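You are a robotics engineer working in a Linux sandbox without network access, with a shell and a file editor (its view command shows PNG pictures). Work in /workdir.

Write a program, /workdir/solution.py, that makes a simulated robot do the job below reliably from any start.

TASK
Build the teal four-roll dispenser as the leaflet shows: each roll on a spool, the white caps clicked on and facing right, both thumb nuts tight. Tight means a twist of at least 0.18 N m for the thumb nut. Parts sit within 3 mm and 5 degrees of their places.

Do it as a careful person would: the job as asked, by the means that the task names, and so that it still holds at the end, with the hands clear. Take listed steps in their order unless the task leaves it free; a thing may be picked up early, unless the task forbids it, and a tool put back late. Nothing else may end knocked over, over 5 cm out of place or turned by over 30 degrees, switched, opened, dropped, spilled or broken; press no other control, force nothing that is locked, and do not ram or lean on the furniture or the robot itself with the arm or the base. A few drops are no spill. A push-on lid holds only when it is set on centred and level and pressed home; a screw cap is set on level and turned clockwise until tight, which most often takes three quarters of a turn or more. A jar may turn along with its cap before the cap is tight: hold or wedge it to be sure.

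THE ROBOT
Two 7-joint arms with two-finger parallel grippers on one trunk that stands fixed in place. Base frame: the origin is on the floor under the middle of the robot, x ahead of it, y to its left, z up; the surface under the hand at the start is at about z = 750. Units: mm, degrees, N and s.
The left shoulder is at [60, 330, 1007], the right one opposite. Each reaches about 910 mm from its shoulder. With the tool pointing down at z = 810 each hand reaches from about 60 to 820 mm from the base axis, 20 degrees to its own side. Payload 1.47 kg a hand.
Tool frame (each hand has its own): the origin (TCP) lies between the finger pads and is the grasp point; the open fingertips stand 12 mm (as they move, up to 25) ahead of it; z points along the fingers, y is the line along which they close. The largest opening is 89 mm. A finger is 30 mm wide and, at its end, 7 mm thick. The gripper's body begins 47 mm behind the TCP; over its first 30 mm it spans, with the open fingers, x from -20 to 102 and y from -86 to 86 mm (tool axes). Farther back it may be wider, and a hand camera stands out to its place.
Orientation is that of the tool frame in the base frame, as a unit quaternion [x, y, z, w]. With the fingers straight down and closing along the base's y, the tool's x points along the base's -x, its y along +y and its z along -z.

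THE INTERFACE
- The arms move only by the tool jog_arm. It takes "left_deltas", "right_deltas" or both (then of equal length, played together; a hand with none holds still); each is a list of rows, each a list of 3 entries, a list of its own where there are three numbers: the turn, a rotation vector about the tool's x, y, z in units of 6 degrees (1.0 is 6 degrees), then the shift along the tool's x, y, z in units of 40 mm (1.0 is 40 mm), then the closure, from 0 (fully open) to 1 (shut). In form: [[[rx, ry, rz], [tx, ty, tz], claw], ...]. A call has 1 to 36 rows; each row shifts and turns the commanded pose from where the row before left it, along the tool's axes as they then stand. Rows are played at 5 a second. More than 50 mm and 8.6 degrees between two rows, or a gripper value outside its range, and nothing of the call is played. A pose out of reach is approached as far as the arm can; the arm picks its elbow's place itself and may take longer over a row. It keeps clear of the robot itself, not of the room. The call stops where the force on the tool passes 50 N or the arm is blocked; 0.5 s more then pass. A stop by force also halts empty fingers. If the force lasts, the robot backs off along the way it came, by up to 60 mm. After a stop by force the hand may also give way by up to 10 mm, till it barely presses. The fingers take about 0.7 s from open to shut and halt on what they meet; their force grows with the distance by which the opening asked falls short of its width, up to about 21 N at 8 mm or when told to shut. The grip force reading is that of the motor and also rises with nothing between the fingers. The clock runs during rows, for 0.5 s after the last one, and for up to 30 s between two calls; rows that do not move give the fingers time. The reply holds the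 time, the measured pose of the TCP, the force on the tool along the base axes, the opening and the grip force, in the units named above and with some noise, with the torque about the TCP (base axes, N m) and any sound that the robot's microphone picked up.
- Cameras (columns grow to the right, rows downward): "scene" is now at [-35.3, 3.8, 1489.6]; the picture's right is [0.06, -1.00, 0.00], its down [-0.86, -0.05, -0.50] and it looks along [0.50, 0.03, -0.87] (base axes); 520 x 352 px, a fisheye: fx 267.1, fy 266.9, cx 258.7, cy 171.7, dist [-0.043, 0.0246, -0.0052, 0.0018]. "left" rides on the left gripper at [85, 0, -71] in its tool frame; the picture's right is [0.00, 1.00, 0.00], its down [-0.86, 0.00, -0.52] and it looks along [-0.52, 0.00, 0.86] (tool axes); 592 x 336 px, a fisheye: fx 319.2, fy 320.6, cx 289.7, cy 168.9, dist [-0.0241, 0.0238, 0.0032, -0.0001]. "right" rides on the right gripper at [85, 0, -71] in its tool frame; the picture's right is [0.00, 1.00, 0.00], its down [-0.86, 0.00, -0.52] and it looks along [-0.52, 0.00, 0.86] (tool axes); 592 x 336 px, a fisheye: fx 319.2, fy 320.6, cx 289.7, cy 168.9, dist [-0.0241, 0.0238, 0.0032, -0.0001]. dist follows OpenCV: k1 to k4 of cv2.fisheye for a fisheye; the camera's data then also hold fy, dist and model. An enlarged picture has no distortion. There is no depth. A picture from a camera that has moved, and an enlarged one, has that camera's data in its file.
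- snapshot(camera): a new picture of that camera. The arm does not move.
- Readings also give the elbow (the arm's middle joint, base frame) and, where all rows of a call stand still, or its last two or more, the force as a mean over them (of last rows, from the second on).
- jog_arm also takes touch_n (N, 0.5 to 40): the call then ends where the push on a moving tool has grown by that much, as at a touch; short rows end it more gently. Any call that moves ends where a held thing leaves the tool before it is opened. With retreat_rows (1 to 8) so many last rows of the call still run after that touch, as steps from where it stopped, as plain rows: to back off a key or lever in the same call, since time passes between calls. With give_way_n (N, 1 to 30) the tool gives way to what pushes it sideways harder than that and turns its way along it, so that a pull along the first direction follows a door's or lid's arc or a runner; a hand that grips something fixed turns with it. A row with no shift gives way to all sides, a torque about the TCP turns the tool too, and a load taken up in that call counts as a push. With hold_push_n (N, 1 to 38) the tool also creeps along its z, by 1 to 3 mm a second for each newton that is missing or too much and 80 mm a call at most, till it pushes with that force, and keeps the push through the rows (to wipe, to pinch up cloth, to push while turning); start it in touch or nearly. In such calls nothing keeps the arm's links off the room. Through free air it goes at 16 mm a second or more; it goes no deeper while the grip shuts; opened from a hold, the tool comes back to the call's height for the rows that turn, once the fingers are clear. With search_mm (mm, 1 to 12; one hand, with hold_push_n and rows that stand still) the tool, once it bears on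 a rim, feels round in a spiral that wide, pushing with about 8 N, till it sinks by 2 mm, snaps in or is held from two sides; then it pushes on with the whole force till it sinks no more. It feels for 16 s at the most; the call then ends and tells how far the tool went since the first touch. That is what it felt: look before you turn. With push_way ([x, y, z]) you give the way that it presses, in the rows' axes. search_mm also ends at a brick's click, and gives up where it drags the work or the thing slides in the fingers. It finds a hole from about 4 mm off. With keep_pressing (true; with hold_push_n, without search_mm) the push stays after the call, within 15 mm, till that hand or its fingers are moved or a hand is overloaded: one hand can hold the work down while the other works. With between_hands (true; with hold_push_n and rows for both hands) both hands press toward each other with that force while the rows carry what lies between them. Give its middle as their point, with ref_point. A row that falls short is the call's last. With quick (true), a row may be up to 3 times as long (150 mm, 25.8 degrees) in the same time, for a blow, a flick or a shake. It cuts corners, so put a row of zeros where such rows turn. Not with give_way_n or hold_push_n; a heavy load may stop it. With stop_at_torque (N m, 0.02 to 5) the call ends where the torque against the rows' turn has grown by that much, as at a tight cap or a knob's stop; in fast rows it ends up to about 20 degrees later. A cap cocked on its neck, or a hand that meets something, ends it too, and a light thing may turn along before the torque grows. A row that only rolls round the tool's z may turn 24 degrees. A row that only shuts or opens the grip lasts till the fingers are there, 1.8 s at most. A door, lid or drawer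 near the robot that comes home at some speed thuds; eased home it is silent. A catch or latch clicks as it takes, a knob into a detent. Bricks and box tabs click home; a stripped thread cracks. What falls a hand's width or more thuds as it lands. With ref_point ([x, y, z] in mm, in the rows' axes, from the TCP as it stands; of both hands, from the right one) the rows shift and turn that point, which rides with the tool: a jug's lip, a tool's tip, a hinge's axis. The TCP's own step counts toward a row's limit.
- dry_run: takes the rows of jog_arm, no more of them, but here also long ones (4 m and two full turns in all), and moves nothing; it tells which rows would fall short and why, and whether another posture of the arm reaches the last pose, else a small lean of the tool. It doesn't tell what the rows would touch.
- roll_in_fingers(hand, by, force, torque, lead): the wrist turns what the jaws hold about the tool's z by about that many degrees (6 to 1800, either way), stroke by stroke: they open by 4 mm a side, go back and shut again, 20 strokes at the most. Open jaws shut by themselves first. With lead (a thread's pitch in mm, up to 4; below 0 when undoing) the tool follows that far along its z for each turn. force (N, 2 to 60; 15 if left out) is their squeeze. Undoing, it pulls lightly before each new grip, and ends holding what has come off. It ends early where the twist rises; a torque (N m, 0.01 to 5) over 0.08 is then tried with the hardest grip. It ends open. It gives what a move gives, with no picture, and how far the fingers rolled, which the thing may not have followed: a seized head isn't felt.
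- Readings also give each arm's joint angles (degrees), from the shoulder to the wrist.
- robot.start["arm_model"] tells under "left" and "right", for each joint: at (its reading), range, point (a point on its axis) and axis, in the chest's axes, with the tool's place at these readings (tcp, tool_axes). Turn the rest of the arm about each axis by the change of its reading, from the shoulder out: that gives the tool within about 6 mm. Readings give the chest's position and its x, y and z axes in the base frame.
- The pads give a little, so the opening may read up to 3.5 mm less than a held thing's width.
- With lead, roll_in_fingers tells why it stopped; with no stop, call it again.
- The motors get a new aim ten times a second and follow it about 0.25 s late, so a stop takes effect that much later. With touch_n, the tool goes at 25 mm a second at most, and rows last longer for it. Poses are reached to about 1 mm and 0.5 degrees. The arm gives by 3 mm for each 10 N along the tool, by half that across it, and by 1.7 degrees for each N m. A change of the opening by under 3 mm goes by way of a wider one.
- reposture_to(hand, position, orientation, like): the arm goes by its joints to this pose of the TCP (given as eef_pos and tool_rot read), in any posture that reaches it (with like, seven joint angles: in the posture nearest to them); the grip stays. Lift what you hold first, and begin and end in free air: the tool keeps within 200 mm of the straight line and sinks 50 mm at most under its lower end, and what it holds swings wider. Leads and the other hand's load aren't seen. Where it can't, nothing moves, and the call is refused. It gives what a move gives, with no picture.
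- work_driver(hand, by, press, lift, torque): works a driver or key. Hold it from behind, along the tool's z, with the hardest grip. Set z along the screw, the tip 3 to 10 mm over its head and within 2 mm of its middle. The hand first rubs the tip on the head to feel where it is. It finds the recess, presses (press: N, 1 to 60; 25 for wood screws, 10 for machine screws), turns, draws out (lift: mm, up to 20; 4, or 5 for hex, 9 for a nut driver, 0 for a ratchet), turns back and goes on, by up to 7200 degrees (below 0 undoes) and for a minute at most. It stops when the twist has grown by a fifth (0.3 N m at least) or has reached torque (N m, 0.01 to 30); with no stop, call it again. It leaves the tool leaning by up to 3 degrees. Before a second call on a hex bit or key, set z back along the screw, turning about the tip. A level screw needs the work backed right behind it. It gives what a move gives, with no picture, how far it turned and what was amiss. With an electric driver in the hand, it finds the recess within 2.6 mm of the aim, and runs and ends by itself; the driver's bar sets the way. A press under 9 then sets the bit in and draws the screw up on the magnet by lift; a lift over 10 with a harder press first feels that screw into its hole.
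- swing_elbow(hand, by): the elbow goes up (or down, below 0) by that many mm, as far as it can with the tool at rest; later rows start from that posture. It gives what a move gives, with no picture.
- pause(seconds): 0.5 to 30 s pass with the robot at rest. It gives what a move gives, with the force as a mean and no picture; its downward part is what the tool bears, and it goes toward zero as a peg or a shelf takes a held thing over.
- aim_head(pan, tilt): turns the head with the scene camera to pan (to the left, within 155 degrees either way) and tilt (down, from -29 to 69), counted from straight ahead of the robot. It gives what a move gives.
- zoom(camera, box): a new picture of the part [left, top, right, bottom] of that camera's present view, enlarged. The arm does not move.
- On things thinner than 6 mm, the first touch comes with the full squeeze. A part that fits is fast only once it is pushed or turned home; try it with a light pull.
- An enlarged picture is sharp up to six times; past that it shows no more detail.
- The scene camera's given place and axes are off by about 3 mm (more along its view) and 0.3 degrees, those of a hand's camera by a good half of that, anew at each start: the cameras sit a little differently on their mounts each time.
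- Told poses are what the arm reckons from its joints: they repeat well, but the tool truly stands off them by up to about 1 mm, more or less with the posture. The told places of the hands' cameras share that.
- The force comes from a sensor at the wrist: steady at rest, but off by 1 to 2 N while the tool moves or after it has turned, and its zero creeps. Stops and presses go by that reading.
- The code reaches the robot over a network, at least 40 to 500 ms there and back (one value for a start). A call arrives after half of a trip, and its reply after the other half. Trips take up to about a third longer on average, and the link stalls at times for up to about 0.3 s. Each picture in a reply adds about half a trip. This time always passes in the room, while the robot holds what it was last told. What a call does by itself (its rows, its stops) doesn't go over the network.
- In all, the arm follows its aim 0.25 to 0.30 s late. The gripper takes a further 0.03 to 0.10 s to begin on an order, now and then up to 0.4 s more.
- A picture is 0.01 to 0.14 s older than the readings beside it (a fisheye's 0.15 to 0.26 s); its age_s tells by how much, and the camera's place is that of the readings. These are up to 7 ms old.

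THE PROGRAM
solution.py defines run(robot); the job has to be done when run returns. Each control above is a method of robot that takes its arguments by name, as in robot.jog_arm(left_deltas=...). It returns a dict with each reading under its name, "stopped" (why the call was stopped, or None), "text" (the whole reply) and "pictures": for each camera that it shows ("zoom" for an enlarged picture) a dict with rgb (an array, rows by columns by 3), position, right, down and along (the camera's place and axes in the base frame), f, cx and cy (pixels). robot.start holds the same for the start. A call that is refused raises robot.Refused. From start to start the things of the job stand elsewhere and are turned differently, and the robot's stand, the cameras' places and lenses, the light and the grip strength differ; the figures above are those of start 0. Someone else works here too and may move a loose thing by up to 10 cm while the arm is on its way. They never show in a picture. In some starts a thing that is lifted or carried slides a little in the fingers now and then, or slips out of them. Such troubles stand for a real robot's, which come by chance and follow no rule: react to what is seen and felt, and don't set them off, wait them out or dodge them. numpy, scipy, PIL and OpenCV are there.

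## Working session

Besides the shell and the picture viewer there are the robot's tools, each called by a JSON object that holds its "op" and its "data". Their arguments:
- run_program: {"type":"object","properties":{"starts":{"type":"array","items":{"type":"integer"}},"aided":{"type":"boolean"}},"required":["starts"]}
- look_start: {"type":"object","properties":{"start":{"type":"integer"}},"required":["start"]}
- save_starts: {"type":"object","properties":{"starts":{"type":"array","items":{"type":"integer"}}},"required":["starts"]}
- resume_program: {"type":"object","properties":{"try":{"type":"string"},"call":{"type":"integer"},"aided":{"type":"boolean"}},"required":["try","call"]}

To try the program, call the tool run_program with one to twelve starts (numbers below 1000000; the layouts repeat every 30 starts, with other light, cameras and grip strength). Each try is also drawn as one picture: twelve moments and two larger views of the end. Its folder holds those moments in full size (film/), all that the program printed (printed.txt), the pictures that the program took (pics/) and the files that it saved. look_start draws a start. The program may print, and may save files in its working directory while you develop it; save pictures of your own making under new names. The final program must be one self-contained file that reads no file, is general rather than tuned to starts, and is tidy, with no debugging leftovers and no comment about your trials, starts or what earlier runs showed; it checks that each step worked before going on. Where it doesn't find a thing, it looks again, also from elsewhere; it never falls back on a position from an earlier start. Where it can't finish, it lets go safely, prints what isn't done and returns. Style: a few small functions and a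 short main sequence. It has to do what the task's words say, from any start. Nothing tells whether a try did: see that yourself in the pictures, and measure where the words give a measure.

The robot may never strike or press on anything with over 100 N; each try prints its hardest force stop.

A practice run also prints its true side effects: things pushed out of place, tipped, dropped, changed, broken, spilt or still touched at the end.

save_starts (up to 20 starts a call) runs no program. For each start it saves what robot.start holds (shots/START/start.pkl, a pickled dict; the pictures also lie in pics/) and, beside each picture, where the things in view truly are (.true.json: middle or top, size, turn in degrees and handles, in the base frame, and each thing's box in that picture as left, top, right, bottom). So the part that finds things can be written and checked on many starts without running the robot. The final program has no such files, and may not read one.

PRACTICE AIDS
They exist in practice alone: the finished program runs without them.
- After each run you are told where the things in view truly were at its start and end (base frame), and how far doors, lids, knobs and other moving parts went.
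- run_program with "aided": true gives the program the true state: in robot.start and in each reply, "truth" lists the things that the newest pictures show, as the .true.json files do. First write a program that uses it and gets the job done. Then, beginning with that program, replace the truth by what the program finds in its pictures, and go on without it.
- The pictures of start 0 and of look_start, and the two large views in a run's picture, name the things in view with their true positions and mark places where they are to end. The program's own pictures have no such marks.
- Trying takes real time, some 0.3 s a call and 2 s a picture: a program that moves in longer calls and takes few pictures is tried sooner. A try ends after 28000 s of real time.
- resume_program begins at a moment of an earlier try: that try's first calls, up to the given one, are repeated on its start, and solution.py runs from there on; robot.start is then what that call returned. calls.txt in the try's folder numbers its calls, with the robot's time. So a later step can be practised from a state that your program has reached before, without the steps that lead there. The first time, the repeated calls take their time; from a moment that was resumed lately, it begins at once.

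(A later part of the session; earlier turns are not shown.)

```bash
cd /workdir && grep -v "^c" runs/031_start9/log.txt | tr -s ' '
```

```text
P 0 [ 0.1 -0.7 14.4] [ 0. -0.5 6. 0. 0. 0. ] [-0.2 -0. 2.2 0. 0. 0. ] [-0.1 0.1 -1.4]
P 0 [-0.2 0.2 13.2] [ 0.2 -0. 6. 0. 0. 0. ] [0.3 0.2 2.4 0. 0. 0. ] [ 0.5 -0. -1.4]
P 0 [-0.4 -0.6 13.4] [ 0.3 -0. 6.2 0. 0. 0. ] [0.2 0.5 2.2 0. 0. 0. ] [ 0.3 0.1 -1. ]
P 1 [-0.2 0.2 13.3] [-0.2 0.1 6.1 0. 0. 0. ] [-0.2 0.1 1.9 0. 0. 0. ] [-0.1 0.2 -1.7]
P 1 [ 0. 0.4 13.2] [0.6 0.1 6.7 0. 0. 0. ] [-0.6 0.3 2.2 0. 0. 0. ] [-0.7 0.1 -1.2]
P 1 [-0.5 0.3 13.8] [-0.1 -0. 6.7 0. 0. 0. ] [-0. 0.1 2.4 0. 0. 0. ] [ 0.3 0.2 -1.2]
P 0 [ 0.2 0.3 14.5] [-0.2 -0.4 6.5 0.1 0.1 0.1] [-0.3 -0.2 2.1 0.1 0.1 0.1] [-0.3 -0.3 -1.7]
P 0 [-0.6 0.1 13.6] [ 0.2 -0.3 6.5 0.1 0.1 0.1] [ 0.1 -0.3 2.4 0.1 0.1 0.1] [ 0.1 -0.3 -1.5]
P 0 [-0.6 0.6 13.2] [-0.1 0.2 6.1 0.1 0.1 0.1] [-0. 0.3 2.3 0.1 0.1 0.1] [ 0.1 0.1 -1.6]
P 1 [-0.3 -0. 13.4] [-0.2 -0. 6. 0.1 0.1 0.1] [-0.1 0.3 2. 0.1 0.1 0.1] [ 0. -0. -1.9]
P 1 [-0.1 -0.2 14.6] [ 0.3 -0.1 6. 0.1 0.1 0.1] [-0.8 0.3 2.3 0.1 0.1 0.1] [-0.6 0.1 -1.7]
P 1 [-0.2 0.2 12.9] [-0.1 -0.2 5.7 0.1 0.1 0.1] [-0. 0. 2.3 0.1 0.1 0.1] [-0.2 0.2 -1.7]
P 0 [ 0.1 0.2 14.6] [-0.1 -0.1 5.7 0.2 0.3 0.2] [0.2 0. 1.7 0. 0.3 0.2] [ 0.2 0. -2. ]
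P 0 [ 0.3 -0.2 14.3] [0.1 0.1 6.3 0.2 0.3 0.2] [0. 0. 2.3 0. 0.3 0.2] [ 0.3 -0.2 -2. ]
P 0 [ 0.1 -0.2 13.7] [ 0. -0. 6. 0.2 0.3 0.2] [ 0.1 -0.1 2.3 0. 0.3 0.2] [ 0.2 -0.3 -2. ]
P 1 [-0.2 -0.1 14. ] [0.2 0.3 5.9 0.2 0.3 0.2] [-0.3 -1.2 2.3 0.2 0.3 0.2] [-0.7 0. -1.8]
P 1 [ 0. -0.3 14.2] [0.1 0.2 5.7 0.2 0.3 0.2] [ 0.3 -0. 2.1 0.2 0.3 0.2] [ 0.3 -0.1 -1.6]
P 1 [ 0. -0.3 14.3] [-0.1 -0.2 6.3 0.2 0.3 0.2] [0.5 0.3 2.4 0.2 0.3 0.2] [-0.4 0.4 -2. ]
```

```bash
cd /workdir && wc -l src/*.py dev/* && cat src/a_geom.py src/b_kit.py
```

```text
  149 src/a_geom.py
  197 src/b_kit.py
  197 src/c_vision.py
  169 src/d_arm.py
  352 src/e_bench.py
  109 src/f_job.py
    1 dev/b.sh
   13 dev/col.py
   19 dev/common.py
   11 dev/crop.py
    8 dev/ed.py
   27 dev/fing.py
   15 dev/grip.py
   16 dev/ins.py
   33 dev/kin.py
    2 dev/l.sh
   65 dev/lib0.py
   53 dev/lib1.py
   86 dev/meas.py
   23 dev/meas2.py
   13 dev/mont.py
    9 dev/ov.py
    8 dev/ov2.py
    2 dev/r.sh
    7 dev/replay.py
   15 dev/show.py
   12 dev/stock.py
   28 dev/sv.py
  112 dev/tail.py
   41 dev/tri.py
   11 dev/truths.py
    1 dev/x.sh
 1804 total
"""Builds the four-roll tape dispenser.

The head camera finds the kit by matching models of its parts to the picture. A hand camera looks again
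before each grasp, lines the held part up with its seat and checks it there. Units: mm, degrees, N.
"""
import itertools
import re
from dataclasses import dataclass, field, replace
from functools import cache, cached_property
from operator import itemgetter

import cv2
import numpy as np
from scipy.spatial import ConvexHull, KDTree
from scipy.spatial.transform import Rotation

TABLE = 750.0
TRUNK = 150  # the hands stay ahead of this x
X, Y, Z = np.eye(3)
inv, norm, first = np.linalg.inv, np.linalg.norm, itemgetter(0)


class Trouble(Exception):
    """A step did not work."""


# ---------------------------------------------------------------- poses (4 x 4)

def shift(*position):
    pose = np.eye(4)
    pose[:3, 3] = np.ravel(position)
    return pose


def turn(rotvec):
    pose = np.eye(4)
    pose[:3, :3] = cv2.Rodrigues(np.radians(rotvec))[0]
    return pose


def raised(pose, height):
    return shift(height * Z) @ pose


def apply(pose, points):
    return points @ pose[:3, :3].T + pose[:3, 3]


def nudged(pose, step):
    """The pose shifted by step[:3] and turned about its own origin by step[3:]."""
    return shift(pose[:3, 3] + step[:3]) @ turn(step[3:]) @ shift(-pose[:3, 3]) @ pose


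def offset(start, end):
    """The step that nudges one pose into another."""
    rotation = Rotation.from_matrix(end[:3, :3] @ start[:3, :3].T)
    return np.r_[end[:3, 3] - start[:3, 3], rotation.as_rotvec(degrees=True)]


def near(one, other, distance, angle):
    step = offset(one, other)
    return norm(step[:3]) < distance and norm(step[3:]) < angle


def unit(vectors):
    return vectors / (norm(vectors, axis=-1, keepdims=True) + 1e-9)


def thinned(rows, count):
    return rows[np.random.default_rng(0).permutation(len(rows))[:count]]


# ---------------------------------------------------------------- shapes

def box(xs, ys, zs):
    """All points with these coordinates: the corners of a box, or a grid."""
    return np.stack(np.meshgrid(xs, ys, zs, indexing="ij"), -1).reshape(-1, 3).astype(float)


def disc(radius, low, high, x=0, y=0):
    angles = np.linspace(0, 2 * np.pi, 48 if radius > 15 else 24, endpoint=False)
    return np.array([[x + radius * np.cos(a), y + radius * np.sin(a), z] for a in angles for z in (low, high)])


def hull_edges(hull, spacing):
    """Samples along the edges of a convex hull: point, direction and the two face normals."""
    rows = []
    for face, corner in itertools.product(range(len(hull.simplices)), range(3)):
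        other = hull.neighbors[face, corner]
        normals = hull.equations[[face, other], :3]
        if other > face and normals[0] @ normals[1] < 0.9999:
            a, b = hull.points[np.delete(hull.simplices[face], corner)]
            count = max(1, round(norm(b - a) / spacing))
            rows += [[a + (b - a) * (k + 0.5) / count, unit(b - a), *normals] for k in range(count)]
    return np.array(rows)


def within(hulls, points, margin=0):
    inside = np.zeros(points.shape[:-1], bool)
    for planes in hulls:
        inside |= (points @ planes[:, :-1].T + planes[:, -1]).max(-1) < margin
    return inside


class Shape:
    """Convex solids less convex holes."""

    def __init__(self, solids, holes=(), spacing=2.0):
        hulls = [ConvexHull(corners) for corners in (*solids, *holes)]
        planes = [np.unique(hull.equations.round(5), axis=0) for hull in hulls]
        self.solids, self.holes = planes[:len(solids)], planes[len(solids):]
        corners = np.vstack(solids)
        self.radius = norm(corners, axis=1).max()

        edges = np.vstack([hull_edges(hull, spacing) for hull in hulls])
        point, along, normal = edges[:, None, 0], edges[:, None, 1], edges[:, None, 2]
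        angle = np.radians(np.arange(5, 360, 10))[:, None]
        filled = self.contains(point + 0.2 * (np.cos(angle) * normal + np.sin(angle) * np.cross(along, normal)))
        outside = filled.any(1) & ~filled.all(1)
        self.edges, self.sharp = edges[outside], abs(filled[outside].mean(1) - 0.5) > 0.09

        spans = zip(corners.min(0) + 0.5, corners.max(0) - 0.5)
        grid = box(*(np.linspace(low, high, 2 + int((high - low) / spacing / 3)) for low, high in spans))
        self.inside = grid[self.contains(grid)]
        cloud = np.vstack([self.edges[self.sharp, 0], self.edges[:, 0], self.inside])
        self.cloud = cloud[np.unique(cloud // (2 * spacing), axis=0, return_index=True)[1]]

    def contains(self, points):
        return within(self.solids, points) & ~within(self.holes, points)

    def hides(self, points, eye):
        """Which of the points the shape hides from the eye."""
        hidden = np.zeros(len(points), bool)
        for planes in self.solids:
            height = points @ planes[:, :3].T + planes[:, 3] + 0.1
            rate = (eye - points) @ planes[:, :3].T + 1e-9
            enter = np.where(rate < 0, -height / rate, 0).max(1).clip(0)
            leave = np.where(rate > 0, -height / rate, 1).min(1).clip(None, 1)
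            hit = leave > enter
            share = (enter + (leave - enter) * np.arange(1, 8)[:, None] / 8)[:, hit, None]
            hidden[hit] |= ~within(self.holes, points[hit] + share * (eye - points[hit])).all(0)
        return hidden

    def outline(self, eye):
        """Points and directions of the creases and of the silhouette."""
        facing = np.einsum("nk,njk->nj", eye - self.edges[:, 0], self.edges[:, 2:]) > 0
        return self.edges[self.sharp | (facing[:, 0] != facing[:, 1]), :2]


# ---------------------------------------------------------------- the kit

LEVEL = (20, 20, 0.4, 0.1, 0.1, 20)  # how far a pose may be off: along x, y, z and about them
LOOSE = (20, 20, 3, 6, 6, 20)
STILL = (1, 1, 1, 1, 1, 1)
HELD = (10, 10, 1.5, 3, 3, 15)  # with the fingers closing along z


def fingertip(opening):
    """How far the fingertips stand ahead of the TCP."""
    return np.sqrt(55 ** 2 - (opening / 2 - 9) ** 2) - 30


@dataclass
class Hold:
    """A place at which the fingers can close across a part."""
    width: float
    pose: np.ndarray  # in the part's frame, the fingers closing along its y
    depth: float  # how far below it the fingers may reach
    pitches: tuple  # of the fingers; above 0 the camera's side is up
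    cost: float = 0

    def tool(self, pitch, aside, overlap):
        return self.pose @ turn(180 * X) @ turn(pitch * Y) @ shift(aside, 0, overlap - fingertip(self.width))

    def for_mounting(self):
        """Tool poses in the part's frame, each with its cost."""
        for pitch in self.pitches:
            aside, slope = 8 * np.clip(pitch / 15, -1, 1), np.radians(abs(pitch))
            overlap = np.clip((self.depth - (16 - abs(aside)) * np.sin(slope)) / np.cos(slope), 1.5, 18)
            yield self.tool(pitch, aside, overlap), self.cost + abs(pitch) / 8

    def from_all_sides(self):
        """The same for a fallen part: the more upright it can be set down, the better."""
        for pitch, (aside, overlap) in itertools.product(range(-165, 195, 15), ((0, 9), (-9, 3), (9, 3))):
            yield self.tool(pitch, aside, overlap), self.cost + max(abs(pitch - 10) - 40, 0) / 2 - overlap / 2


@dataclass(eq=False)
class Kind:
    name: str
    shape: Shape
    colour: tuple  # logs of red and blue over green, and of green over the picture's median
    spins: tuple = (0, 180)  # turns about its z that leave it the same
    rests: tuple = (0 * Y,)  # the tilts in which it may lie, the usual ones first
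    perch: float = 0  # how high over the table it usually lies
    holds: tuple = ()
    entry: float = 0  # how deep it goes into its seat
    drop: float = 0  # how far short of its seat it may be let go
    proud: float = 0  # how far short of its seat it stays until it is fastened

    @property
    def spread(self):
        return LOOSE if self.holds else LEVEL


def tilts(*angles):
    return tuple(angle * Y for angle in angles)


def horn(x, foot, shoulder, top):
    """The solid and the notch of a support for the reels."""
    xs = (x - 6.95, x + 6.95)
    solid = np.vstack([box(xs, (-24.8, 24.8), np.unique([foot, shoulder])), box(xs, (-13.8, 13.8), top)])
    funnel = np.vstack([box(xs, (-4.8, 4.8), top - 7.5), box(xs, (-8.1, 8.1), top)])
    return [solid], [funnel, box(xs, (-4.8, 4.8), (top - 15.5, top))]


def base_shape():
    solids = [box((-96.8, 96.8), (-38.2, 111.4), (0, 20)), box((-96.8, 96.8), (88.6, 111.4), (20, 55))]
    solids += [disc(2.9, 55, 69, x, 100) for x in (-70, 70)]
    holes = [box((x - 7.4, x + 7.4), (-25.35, 25.35), (6, 20)) for x in (-43, 0, 43)]
    for solid, notch in (horn(x, 20, 20, 67.8) for x in (-86, 86)):
        solids, holes = solids + solid, holes + notch
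    return Shape(solids, holes, 3)


def rack_shape(height, radius):
    return Shape([box((-125, 125), (-14, 14), (0, height))], [disc(radius, 4, height, x) for x in RACK_HOLES], 3)


def blade(half, ys, tip):
    """A layer of a finger, with its rounded tip."""
    arc = 2.7 * (1 - np.array([[np.cos(a), np.sin(a)] for a in np.radians([0, 30, 60, 90])]))
    return np.vstack([box((-half, half), ys, -39)] + [box((x - half, half - x), ys, tip - z) for x, z in arc])


ROUND = tuple(range(0, 360, 15))
RACK_HOLES = (-105, -35, 35, 105)
WOOD = (0.2, -0.42, 0.2)
BASE = Kind("base", base_shape(), (-0.6, 0.05, -0.1), spins=(0,))
LEAFLET = Kind("leaflet", Shape([box((-214, 214), (-152, 152), (-1, 1))], spacing=6), (0, -0.03, 0.7), (0,), (60 * X,))
SPOOL_RACK = Kind("spool rack", rack_shape(12, 4.5), WOOD)
CAP_RACK = Kind("cap rack", rack_shape(15, 6.6), WOOD)
SUPPORT_RACK = Kind(
    "support rack", Shape([box((-60, 60), (-35, 35), (0, 11.8))],
                          [box((x - 7.9, x + 7.9), (-26.3, 26.3), (4, 11.8)) for x in (-42, 0, 42)], 3), WOOD)
PLATE_STAND = Kind(
    "plate stand", Shape([box((x - 5, x + 5), (-25, 25), (0, 12)) for x in (-45, 45)]
                         + [box((-40, 40), (-25, -15), (0, 4))], spacing=3), WOOD, spins=(0,))
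SUPPORT = Kind(
    "support", Shape(*horn(0, -31, -17, 31)), (0, -0.03, -0.1), rests=(*tilts(0, 90, 30, 60, 120), 103 * X),
    holds=(Hold(14, shift(14 * Z) @ turn(90 * Z), 17, (-30, -15, 0, 15, 30)), Hold(46, shift(-2 * Z), 0, (), 5)),
    perch=4, entry=14, drop=4)
PLATE = Kind(
    "tear plate", Shape([box((-95, 95), (-12.6, 12.6), (-2, 2))], [disc(3.85, -2, 2, x) for x in (-70, 70)]),
    (0, -0.03, 0.5), rests=(*tilts(0, 15), 40 * X),
    holds=tuple(Hold(24, shift(x * X), depth, (0,), abs(x) / 5 + 7 - depth)
                for x in range(-75, 90, 15) for depth in (7, 3)),
    perch=12, entry=14, drop=9)
NUT = Kind(
    "thumb nut", Shape([disc(12.8, -5, 5), disc(7, -10, -5)], [disc(3.05, -10, 5)], 1.5),
    (0.25, -1.1, 0), ROUND, tilts(0, 180, 90, 41),
    holds=(Hold(24.5, np.eye(4), 5, (0, 20, 40)),), entry=10, drop=7.5, proud=5.5)
SPOOL = Kind(
    "spool", Shape([disc(4, -20, -14), disc(24, -14, -10), disc(18.2, -10, 9.4)], [disc(6.15, -1, 9.4)]),
    (0, -0.03, -0.8), ROUND, tilts(0, 19, 107, 180, 60, 145),
    holds=(Hold(36.4, shift(Z), 8, (-30, -15, 0, 15, 30, 45)),), perch=6, entry=6, drop=2.5)
CAP = Kind(
    "cap", Shape([disc(6, -11, -2), disc(24, -2, 2), disc(4, 2, 8)]),
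    (0, -0.03, 0.7), ROUND, tilts(0, 23, 163, 55, 130),
    holds=(Hold(48, np.eye(4), 4, (-15, 0, 15)), Hold(8, shift(5 * Z), 2.2, (0,), 10)),
    perch=6, entry=9, drop=6, proud=4)
ROLL = Shape([disc(29, -9.5, 9.5)], [disc(18.7, -9.5, 9.5)])
COLOURS = dict(orange=(0.55, -0.9, -0.1), green=(-0.6, -0.37, 0), cream=(0.06, -0.2, 0.6), blue=(-0.4, 0.5, -0.2))
ROLLS = [Kind(f"{name} roll", ROLL, colour, ROUND, tilts(0, 25, 55, 90),
              holds=(Hold(58, shift(Z), 7.5, (-30, -15, 0, 15, 30, 40, 50, 60)),), entry=19.4, drop=8)
         for name, colour in COLOURS.items()]
REELS = [Kind(f"{name} reel", ROLL, colour, ROUND, tilts(0, 90, 20, 160, 55, 125), perch=6,
              holds=(Hold(58, shift(-2 * Z), 8, (-40, -45)), Hold(58, turn(90 * Y), 10, (-30, -15, 0, 15, 30)),
                     Hold(58, turn(180 * Y), 9, (45, 55))), entry=30, drop=4)
         for name, colour in COLOURS.items()]
FINGER = Kind("finger", Shape([blade(15, (0, 2), -1), blade(16, (2, 7.2), 0), blade(8, (7.2, 14), -9.5)]), (0, 0, -1.2))


@dataclass(eq=False)
class Thing:
    kind: Kind
    pose: np.ndarray = field(default_factory=lambda: np.eye(4))
    fittings: list = field(default_factory=list)  # the things mounted on it, posed in its frame

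    @property
    def place(self):
        return self.pose[:3, 3]

    def at(self, pose):
        return replace(self, pose=pose)

    def pieces(self):
        yield self.kind, self.pose
        for fitting in self.fittings:
            yield from fitting.at(self.pose @ fitting.pose).pieces()

    def cloud(self):
        return np.vstack([apply(pose, kind.shape.cloud) for kind, pose in self.pieces()])

    def bottom(self):
        return self.cloud()[:, 2].min()

    def footing(self):
        """The point under it on the table, or on whatever taller it lies on."""
        return np.r_[self.place[:2], self.bottom() if self.bottom() > TABLE + 15 else TABLE]

    def resting(self, footing):
        """The ways in which the thing may lie on a point, each as a list of its turns."""
        for tilt in self.kind.rests:
            height = self.kind.perch * (not tilt.any() and footing[2] == TABLE) - self.at(turn(tilt)).bottom()
            span = 360 if norm(tilt) % 180 else 360 / len(self.kind.spins)
            yield [self.at(shift(footing + height * Z) @ turn(yaw * Z) @ turn(tilt))
                   for yaw in np.arange(0, span, 30 if self.kind.spins == ROUND else 4)]

    def sunk_in(self, others):
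        points = apply(self.pose, thinned(self.kind.shape.inside, 100))
        return sum(kind.shape.contains(apply(inv(pose), points)).mean() for other in others
                   for kind, pose in other.pieces() if norm(pose[:3, 3] - self.place) < kind.shape.radius + 30) > 0.12

    def outline(self, eye, others=()):
        """Points and directions of the edges that show from the eye."""
        edges = np.vstack([kind.shape.outline(apply(inv(pose), eye)) @ pose[:3, :3].T + [pose[:3, 3], 0 * Z]
                           for kind, pose in self.pieces()])
        return edges[visible(edges[:, 0], eye, [self, *others])].swapaxes(0, 1)


RACKED_SUPPORTS = Thing(replace(SUPPORT, rests=tilts(0), perch=0, holds=()), fittings=[
    Thing(SUPPORT, shift(-42 * X)), Thing(SUPPORT, shift(42 * X)), Thing(SUPPORT_RACK, shift(-35 * Z))])


def visible(points, eye, things):
    shown, rays = np.ones(len(points), bool), unit(points - eye)
    for kind, pose in (piece for thing in things for piece in thing.pieces()):
        sight = pose[:3, 3] - eye
        behind = shown & (sight @ sight - (rays @ sight) ** 2 < kind.shape.radius ** 2)
        if behind.any():
            shown[behind] = ~kind.shape.hides(apply(inv(pose), points[behind]), apply(inv(pose), eye))
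    return shown
```

```bash
cd /workdir && cat src/c_vision.py src/d_arm.py
```

```text
# ---------------------------------------------------------------- seeing

SURE = 0.38  # the least score of a thing that is there


def camera_pose(picture):
    pose = shift(picture["position"])
    pose[:3, :3] = Rotation.from_matrix(np.array([picture[axis] for axis in ("right", "down", "along")]).T).as_matrix()
    return pose


def lattice(radius, spacing):
    span = spacing * np.arange(-(radius // spacing), radius // spacing + 1)
    points = box(span, span, 0)
    return points[norm(points, axis=1) <= radius]


class View:
    """An enlarged picture, and the means to match things to it."""

    def __init__(self, picture, correction, foreground=()):
        self.foreground, self.novel = foreground, 1
        self.pose = camera_pose(picture) @ correction
        self.eye = self.pose[:3, 3]
        self.focal = f = picture["f"]
        self.projection = np.array([[f, 0, picture["cx"]], [0, f, picture["cy"]], Z]) @ inv(self.pose)[:3]
        self.light = cv2.GaussianBlur(16 * np.sqrt(picture["rgb"].astype(np.float32) + 4), (0, 0), 0.8)
        red, green, blue = cv2.split(2 * np.log(self.light))
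        self.colours = np.dstack([red - green, blue - green, green - np.median(green)])
        self.edge_field, self.likeness = cache(self.edge_field), cache(self.likeness)

    def correction(self, seen, true):
        """The change to the camera's pose that would show a thing at its true place."""
        return inv(self.pose) @ true.pose @ inv(seen.pose) @ self.pose

    def pixels(self, points):
        scaled = apply(self.projection, points)
        return (scaled[..., :2] / scaled[..., 2:].clip(1)).astype(np.float32)

    def pixel_size(self, place):
        return norm(place - self.eye) / self.focal

    def shows(self, points):
        return (abs(self.pixels(points) - len(self.light) / 2) < len(self.light) / 2 - 5).all(-1)

    def sample(self, image, points, shifts):
        """The image's values at the points: a row for each shift."""
        u, v, w = (np.add.outer(np.float32(shifts @ row[:3]), np.float32(points @ row[:3] + row[3]))
                   for row in self.projection)
        return cv2.remap(image, u / w, v / w, cv2.INTER_LINEAR)

    def outline(self, thing, others):
        points, directions = thing.outline(self.eye, [*others, *self.foreground])
        return points[self.shows(points)], directions[self.shows(points)]

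    def edge_field(self, blur):
        """For each pixel the doubled angle of its edge, as a vector that is up to 1 long."""
        light = cv2.GaussianBlur(self.light, (0, 0), blur)
        dx, dy = (cv2.Sobel(light, -1, *order) / 8 for order in ((1, 0), (0, 1)))
        strength = (dx * dx + dy * dy).sum(2, keepdims=True) + 5 / (1 + blur ** 2)
        return np.float32(np.dstack([(dy * dy - dx * dx).sum(2), (-2 * dx * dy).sum(2)]) / strength)

    def likeness(self, colour):
        red, blue, brightness = cv2.split(self.colours - np.float32(colour))
        hue = np.hypot(red, blue) / np.float32(0.12 + 0.2 * norm(colour[:2]))
        return np.exp(-hue ** 2 / 2 - (brightness ** 2) ** 2)

    @cached_property
    def table(self):
        """A mask of the table top: the hull of the largest wooden patch."""
        _, labels, stats, _ = cv2.connectedComponentsWithStats(cv2.erode(np.uint8(self.likeness(WOOD) > 0.35), None))
        patch = cv2.findNonZero(np.uint8(labels == np.r_[0, stats[1:, cv2.CC_STAT_AREA]].argmax()))
        return cv2.fillConvexPoly(np.zeros(labels.shape, np.float32), cv2.convexHull(patch), 1)

    def blot_out(self, image, thing):
        if self.shows(thing.cloud()).any():
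            cv2.fillConvexPoly(image, np.int32(cv2.convexHull(self.pixels(thing.cloud()))), 0)

    def discount(self, backdrop):
        """Keeps searches away from what looks the same as in an earlier picture."""
        change = norm(cv2.blur(self.light - backdrop / np.median(backdrop / self.light), (3, 3)), axis=2)
        self.novel = cv2.dilate(np.float32(change > 14), None, iterations=3)

    def unexplained(self, colour, blur, known):
        """The edges, and the likeness to a colour, of what is on the table besides the known things."""
        red, blue, brightness = cv2.split(self.colours - np.median(self.colours[self.table * self.likeness(WOOD) > 0.35], axis=0))
        bare = np.exp(-(red ** 2 + blue ** 2) / 0.12 ** 2 - (brightness.clip(0) / 0.35) ** 2)
        edged, tinted = self.table.clip(0.7), self.table.clip(0.15) * (1 - bare) ** 2 * self.novel
        for thing in (*known, *self.foreground):
            columns, rows = self.pixels(self.outline(thing, ())[0]).round().astype(int).T
            edged[rows, columns] = 0
            for kind, pose in thing.pieces():
                if kind.colour[:2] == colour[:2]:
                    self.blot_out(tinted, Thing(kind, pose))
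        edged = cv2.erode(edged, None, iterations=round(1 + blur))
        return self.edge_field(blur) * edged[..., None], self.likeness(colour) * tinted

    def scores(self, thing, others, edges, tint, shifts):
        """How well outline and colour agree with the picture, for each shift of the thing."""
        points, directions = (thinned(rows, 100 if len(shifts) > 1000 else 500) for rows in self.outline(thing, others))
        inside = apply(thing.pose, thinned(thing.kind.shape.inside, 50))
        inside = inside[visible(inside, self.eye, [*others, *self.foreground]) & self.shows(inside)]
        if len(points) < 20:
            return np.zeros(len(shifts))
        u, v = unit(self.pixels(points + directions) - self.pixels(points)).T
        doubled = np.c_[u * u - v * v, 2 * u * v]
        weights = 1 - doubled @ doubled.mean(0)  # edges that run across most others count more
        along = self.sample(edges, points, shifts).reshape(len(shifts), -1) @ (doubled * weights[:, None]).ravel()
        alike = self.sample(tint, inside, shifts).mean(1) if len(inside) > 3 else 1
        return along / (weights.sum() + 2) * np.sqrt(np.clip(1.5 * alike, 0, 1))

    def score(self, thing, others, tint=None):
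        tint = self.likeness(thing.kind.colour) if tint is None else tint
        return self.scores(thing, others, self.edge_field(0.5), tint, np.zeros((1, 3)))[0]

    def nearest_edges(self, points, directions, reach):
        """For points of an outline: the way across it, how far that way the picture has an edge, and its weight."""
        across = unit(np.cross(points - self.eye, directions))
        size = apply(inv(self.pose), points)[:, 2, None] / self.focal
        steps = np.arange(-int(2.5 * reach) - 3, int(2.5 * reach) + 4)
        line = points[:, None] + (across * size)[:, None] * steps[:, None]
        profile = sum(cv2.remap(self.light, self.pixels(line + k * (directions * size)[:, None]), None, cv2.INTER_LINEAR)
                      for k in (-1, 1)) / 2
        slope = norm(profile[:, 2:] - profile[:, :-2], axis=2) * self.shows(line[:, 1:-1])
        before, peak, after = slope[:, :-2], slope[:, 1:-1], slope[:, 2:]
        place = steps[2:-2] + (before - after) / 2 / np.minimum(before - 2 * peak + after, -1e-6)
        peak = np.where((peak >= before) & (peak > after) & (peak > 3), peak, 0)
        best = np.arange(len(points)), (peak.clip(0, 30) * np.exp(-(place / reach) ** 2 / 2)).argmax(1)
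        weight = peak[best].clip(0, 20) / 20 / (1 + (place[best] / reach / 0.6) ** 2) / (3 * size[:, 0]) ** 2
        return across, place[best] * size[:, 0], weight

    def fit(self, thing, others, spread, axes=np.eye(3)):
        """The thing, moved so that its outline lies on the picture's edges. The spread is along the given axes."""
        prior = np.kron(np.eye(2), axes) / spread
        prior, start = prior @ prior.T, thing.pose
        for reach in np.geomspace(np.clip(2 / self.pixel_size(thing.place), 3, 8), 1.5, 3):
            edges = [thinned(rows, 500) for rows in self.outline(thing, others)]
            if len(edges[0]) < 20:
                break
            back = inv(thing.pose)
            for _ in range(4):
                moved = thing.pose @ back
                points = apply(moved, edges[0])
                across, distance, weight = self.nearest_edges(points, edges[1] @ moved[:3, :3].T, reach)
                slopes = np.c_[across, np.radians(np.cross(points - thing.place, across))]
                step = np.linalg.solve(slopes.T * weight @ slopes + prior,
                                       slopes.T @ (weight * distance) - prior @ offset(start, thing.pose))
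                thing = thing.at(nudged(thing.pose, step))
        return thing

    def surfaced(self, thing, others):
        """The thing, brought toward the eye till it is out of the others."""
        poses = (shift(way * unit(self.eye - thing.place)) @ thing.pose for way in range(0, 100, 4))
        return next((thing.at(pose) for pose in poses if not thing.at(pose).sunk_in(others)), thing)

    def search(self, guesses, shifts, fields, others, count, spread, axes=np.eye(3)):
        """The best score and match among guesses at a thing's pose, with all the shifts tried."""
        reach = norm(shifts, axis=1).max()
        scores = np.array([self.scores(guess, others if reach < 20 else (), *fields, shifts) for guess in guesses])
        matches = []
        for _ in range(count):
            guess, spot = np.unravel_index(scores.argmax(), scores.shape)
            match = guesses[guess].at(shift(shifts[spot]) @ guesses[guess].pose)
            if reach >= 20 and match.kind.holds:
                match = self.surfaced(match, others)
            match = self.fit(match, others, spread, axes)
            matches.append((self.score(match, others, fields[1]), match))
            scores[max(guess - 2, 0):guess + 3, norm(shifts - shifts[spot], axis=1) < min(reach / 6, 20)] = -1
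        return max(matches, key=first)

    def find(self, thing, others, footing, radius):
        """The best score and match for a thing that lies in any way within a radius of a point."""
        kind, size = thing.kind, self.pixel_size(footing)
        spacing = max(2, kind.shape.radius / 30, radius / 100)
        edges, tint = self.unexplained(kind.colour, round(spacing / size / 2, 1), others)
        shifts = lattice(radius, spacing)
        if kind.holds:
            inner, outer = (cv2.blur(tint, (int(width / size),) * 2) for width in (45, 110))
            shifts = shifts[np.argsort(self.sample(0.8 * outer - inner, footing[None], shifts)[:, 0])[:3000]]
        found = []
        for rarity, guesses in enumerate(thing.resting(footing)):
            score, match = self.search(guesses, shifts, (edges, tint), others, 2 if rarity else 5, kind.spread)
            found.append((score - 0.03 * size * min(rarity, 2) ** 2, match))
        best = max(found, key=first)
        return max(best, self.find(thing, others, best[1].footing(), 30), key=first) if radius > 30 else best

    def track(self, thing, others, spread, axes=np.eye(3), turns=(0,)):
        """The best score and match for a thing that may have slid a little square to the last of the axes."""
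        edges = self.edge_field(round(0.8 / self.pixel_size(thing.place), 1))
        tint = self.likeness(thing.kind.colour).clip(0.4)  # glare may hide the colour
        guesses = [thing.at(nudged(thing.pose, np.r_[0 * Z, angle * axes[:, 2]])) for angle in turns]
        edge_on = thing.kind is SUPPORT  # its depth and pitch hardly show
        unmoved = self.fit(thing, others, LEVEL) if edge_on else self.fit(thing, others, spread, axes)
        return max((self.score(unmoved, others, tint) + (0.12 if edge_on else 0.02), unmoved),
                   self.search(guesses, lattice(15, 1.5) @ axes.T, (edges, tint), others, 3, spread, axes), key=first)


# ---------------------------------------------------------------- the arms

WIDEST = 89
PARKED = {"left": (0, -10, 0, 110, 0, 80, -70), "right": (12, 0, 0, 55, 0, 80, 0)}  # joint angles out of the head's view
USUAL = {"left": (0, 20, 0, 80, 0, 70, 0), "right": (0, 20, -20, 80, 0, 70, 0)}  # the right elbow leans off the wall


def gripper_boxes(opening, held):
    """Low and high corners of boxes round a finger, its rib and linkage, body, wrist, camera and load."""
    side, tip = opening / 2, fingertip(opening)
    boxes = [[(-16, side, tip - 40), (16, side + 7.2, tip)], [(-8, side, tip - 45), (8, side + 14, tip - 10)],
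             [(-18, 0, -80), (18, side + 32, tip - 42)], [(-18, 0, -80), (18, side + 52, tip - 57)],
             [(-28, 0, -77), (39, 54, -44)], [(-57, 0, -290), (57, 57, -77)], [(0, -16, -100), (108, 16, -64)]]
    return np.float32(boxes + ([[held.cloud().min(0), held.cloud().max(0)]] if held else []))


def corners(boxes):
    return np.vstack([box((low[0], high[0]), (-high[1], high[1]), (low[2], high[2])) for low, high in boxes])


def clearances(boxes, pose, cloud):
    """How far each box, or its mirror image, keeps from the points with the tool at a pose."""
    points = np.float32(apply(inv(pose), cloud)).T.copy()
    points[1] = abs(points[1])
    return np.array([np.maximum(low - points, points - high).max(0).min() for low, high in boxes[..., None]])


def enlarged(robot, camera, share=1.0):
    """A new picture of the square in the middle of a camera's view that takes up a share of its height."""
    size = np.array(robot.start["pictures"][camera]["rgb"].shape[1::-1])
    square = np.r_[size - share * size[1], size + share * size[1]] / 2
    return robot.zoom(camera=camera, box=square.astype(int).tolist())["pictures"]["zoom"]


class Arm:
    def __init__(self, robot, side):
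        self.robot, self.side = robot, side
        self.model = {name: np.array(values) for name, values in robot.start["arm_model"][side].items()}
        self.chest = shift(robot.start["chest position"])
        self.held = None  # the thing in the fingers, posed in the tool's frame
        self.taken_from = None
        self.snaps = 0  # how many it has heard
        self.read(robot.start)
        self.aim, self.opening = self.pose, WIDEST  # as last commanded
        self.mount = inv(self.pose) @ camera_pose(robot.start["pictures"][side])
        self.correction = np.eye(4)

    def read(self, reply):
        self.pose = shift(reply[f"{self.side}_eef_pos"])
        self.pose[:3, :3] = Rotation.from_quat(reply[f"{self.side}_tool_rot"]).as_matrix()
        self.joints, self.width = np.array(reply[f"{self.side}_joint angles"]), reply[f"{self.side}_grip_width"]
        self.snaps += bool(re.search("heard.*snap", reply["text"]))
        if reply["stopped"]:
            self.aim = self.pose
        if self.held and self.width < 3:
            self.held = None
            raise Trouble("it slipped out of the fingers")
        return reply

    def forward(self, joints):
        """The tool's poses for rows of joint angles, and how they change with each angle."""
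        poses, axes, pivots = np.tile(self.chest, (len(joints), 1, 1)), [], []
        for axis, point, angles in zip(self.model["axis"], self.model["point"], (joints - self.model["at"]).T):
            axes.append(poses[:, :3, :3] @ axis)
            pivots.append(poses[:, :3] @ np.r_[point, 1])
            poses[:, :3, :3] @= Rotation.from_rotvec(np.outer(angles, axis), degrees=True).as_matrix()
            poses[:, :3, 3] = pivots[-1] - poses[:, :3, :3] @ point
        poses = poses @ shift(self.model["tcp"])
        poses[:, :3, :3] @= self.model["tool_axes"].T
        return poses, np.dstack([np.radians(np.cross(axes, poses[:, :3, 3] - pivots)), axes]).transpose(1, 0, 2)

    def solve(self, goals, likes=None):
        """Joint angles for tool poses, how far the tool has to lean to get there, and the poses with that lean."""
        if likes is None:
            way = goals[:, :3, 3] - 250 * goals[:, :3, 2] - self.model["point"][0]
            likes = USUAL[self.side] - np.outer(np.degrees(np.arctan2(way[:, 1], way[:, 0])), np.eye(7)[0])
        low, high = self.model["range"].T + [(8, 8, 8, 45, 8, 8, -999), (-8, -8, -8, -25, -8, -8, 999)]
        joints, weights = likes, np.repeat([1, 0.5], 3)
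        bias = np.array([0, 0, 1e-3, 0, 5e-5, 0, 0])
        for _ in range(30):
            poses, slopes = self.forward(joints)
            lean = Rotation.from_matrix(goals[:, :3, :3] @ poses[:, :3, :3].swapaxes(1, 2)).as_rotvec(degrees=True)
            miss = np.c_[goals[:, :3, 3] - poses[:, :3, 3], lean]
            beyond = joints.clip(low, high) - joints
            stiffness = np.eye(7) * (0.005 + bias + 10 * (beyond != 0))[:, None]
            pull = np.einsum("njk,nk->nj", slopes, miss * weights ** 2) + bias * (likes - joints) + 10 * beyond
            step = np.linalg.solve(slopes * weights ** 2 @ slopes.swapaxes(1, 2) + stiffness, pull[..., None])[..., 0]
            joints = joints + step / (abs(step).max(1, keepdims=True) / 30).clip(1)
        joints[:, 6] = (joints[:, 6] + 180) % 360 - 180
        poses[:, :3, 3], leans = goals[:, :3, 3], norm(miss, axis=1)
        return joints, leans, np.where(leans[:, None, None] < 0.5, goals, poses)

    def posture(self, goal, like=None):
        """Goes by the joints to a pose close by."""
        joints, _, poses = self.solve(goal[None], (self.joints if like is None else like)[None])
        self.aim = poses[0]
        reply = self.read(self.robot.reposture_to(
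            hand=self.side, position=goal[:3, 3].tolist(), like=joints[0].tolist(),
            orientation=Rotation.from_matrix(self.aim[:3, :3]).as_quat().tolist()))
        if reply["stopped"]:
            raise Trouble(reply["stopped"])

    def travel(self, goal, cloud, joints=None):
        """Goes to a pose at the lowest level at which hand and load clear the points."""
        joints = self.solve(goal[None])[0][0] if joints is None else joints
        legs = 1 + int(max(norm(offset(self.pose, goal)[:3]) / 130, abs(joints - self.joints)[:6].max() / 35))
        postures = np.linspace(self.joints, joints, 12 * legs + 1)
        line = np.linspace(self.pose[:3, 3], goal[:3, 3], len(postures))
        poses, boxes = self.forward(postures)[0], gripper_boxes(self.width, self.held)
        for level in np.arange(line[:, 2].min(), TABLE + 400, 15):
            poses[:, :3, 3] = np.maximum(line, (-np.inf, -np.inf, level))
            if all(apply(pose, corners(boxes))[:, 2].min() > TABLE + 15 and clearances(boxes, pose, cloud).min() > 12
                   for pose in poses):
                break
        for pose, like in zip(poses[::12], postures[::12]):
            if not near(pose, self.pose, 5, 5) and not near(pose, goal, 5, 15):
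                self.posture(pose, like)
        self.posture(goal, joints)

    def park(self, cloud):
        joints = np.array(PARKED[self.side], float)
        if norm(joints - self.joints) > 15:
            self.travel(self.forward(joints[None])[0][0], cloud, joints)

    def jog(self, goal, pace=15, rest=0, **options):
        """Goes straight to a pose, by the pace in each row, and rests for some rows."""
        step = offset(self.aim, goal)
        count = 1 + int(max(norm(step[:3]) / pace, norm(step[3:]) / 8))
        poses = [nudged(self.aim, share * step) for share in np.linspace(0, 1, min(count, 30) + 1)] + [goal] * rest
        steps = [offset(np.eye(4), inv(before) @ after) for before, after in zip(poses, poses[1:])]
        rows = [[(step[3:] / 6).tolist(), (step[:3] / 40).tolist(), 1 - self.opening / WIDEST] for step in steps]
        self.aim = goal
        return self.read(self.robot.jog_arm(**{f"{self.side}_deltas": rows}, **options))

    def grip(self, opening):
        self.opening = min(opening, WIDEST)
        if abs(self.width - self.opening) > 1:
            self.jog(self.aim, rest=1)

    def press(self, force, **options):
        self.jog(self.aim, rest=7, hold_push_n=force, push_way=(-self.aim[2, :3]).tolist(), **options)
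        self.aim = self.pose

    def rise(self, height):
        """Goes straight up. Pressed fingertips coming free can end the move once."""
        goal = raised(self.aim, height)
        if self.jog(goal)["stopped"]:
            self.jog(goal)

    def fingers(self):
        finger = shift(0, self.width / 2, fingertip(self.width))
        return Thing(FINGER, self.pose @ finger, [Thing(FINGER, inv(finger) @ turn(180 * Z) @ finger)])

    def look(self):
        self.read(self.robot.pause(seconds=0.6))
        picture = enlarged(self.robot, self.side)
        self.pose = camera_pose(picture) @ inv(self.mount)
        return View(picture, self.correction, [self.fingers()])

    def calibrate(self):
        """Finds how the hand's camera really sits, from the sight of the fingers."""
        self.grip(50)
        view = self.look()
        seen = fingers = view.foreground.pop()
        for _ in range(2):
            seen = view.track(seen, (), (3, 3, 3, 0.02, 0.02, 0.02), view.pose[:3, :3])[1]
        self.correction = view.correction(seen, fingers)
```

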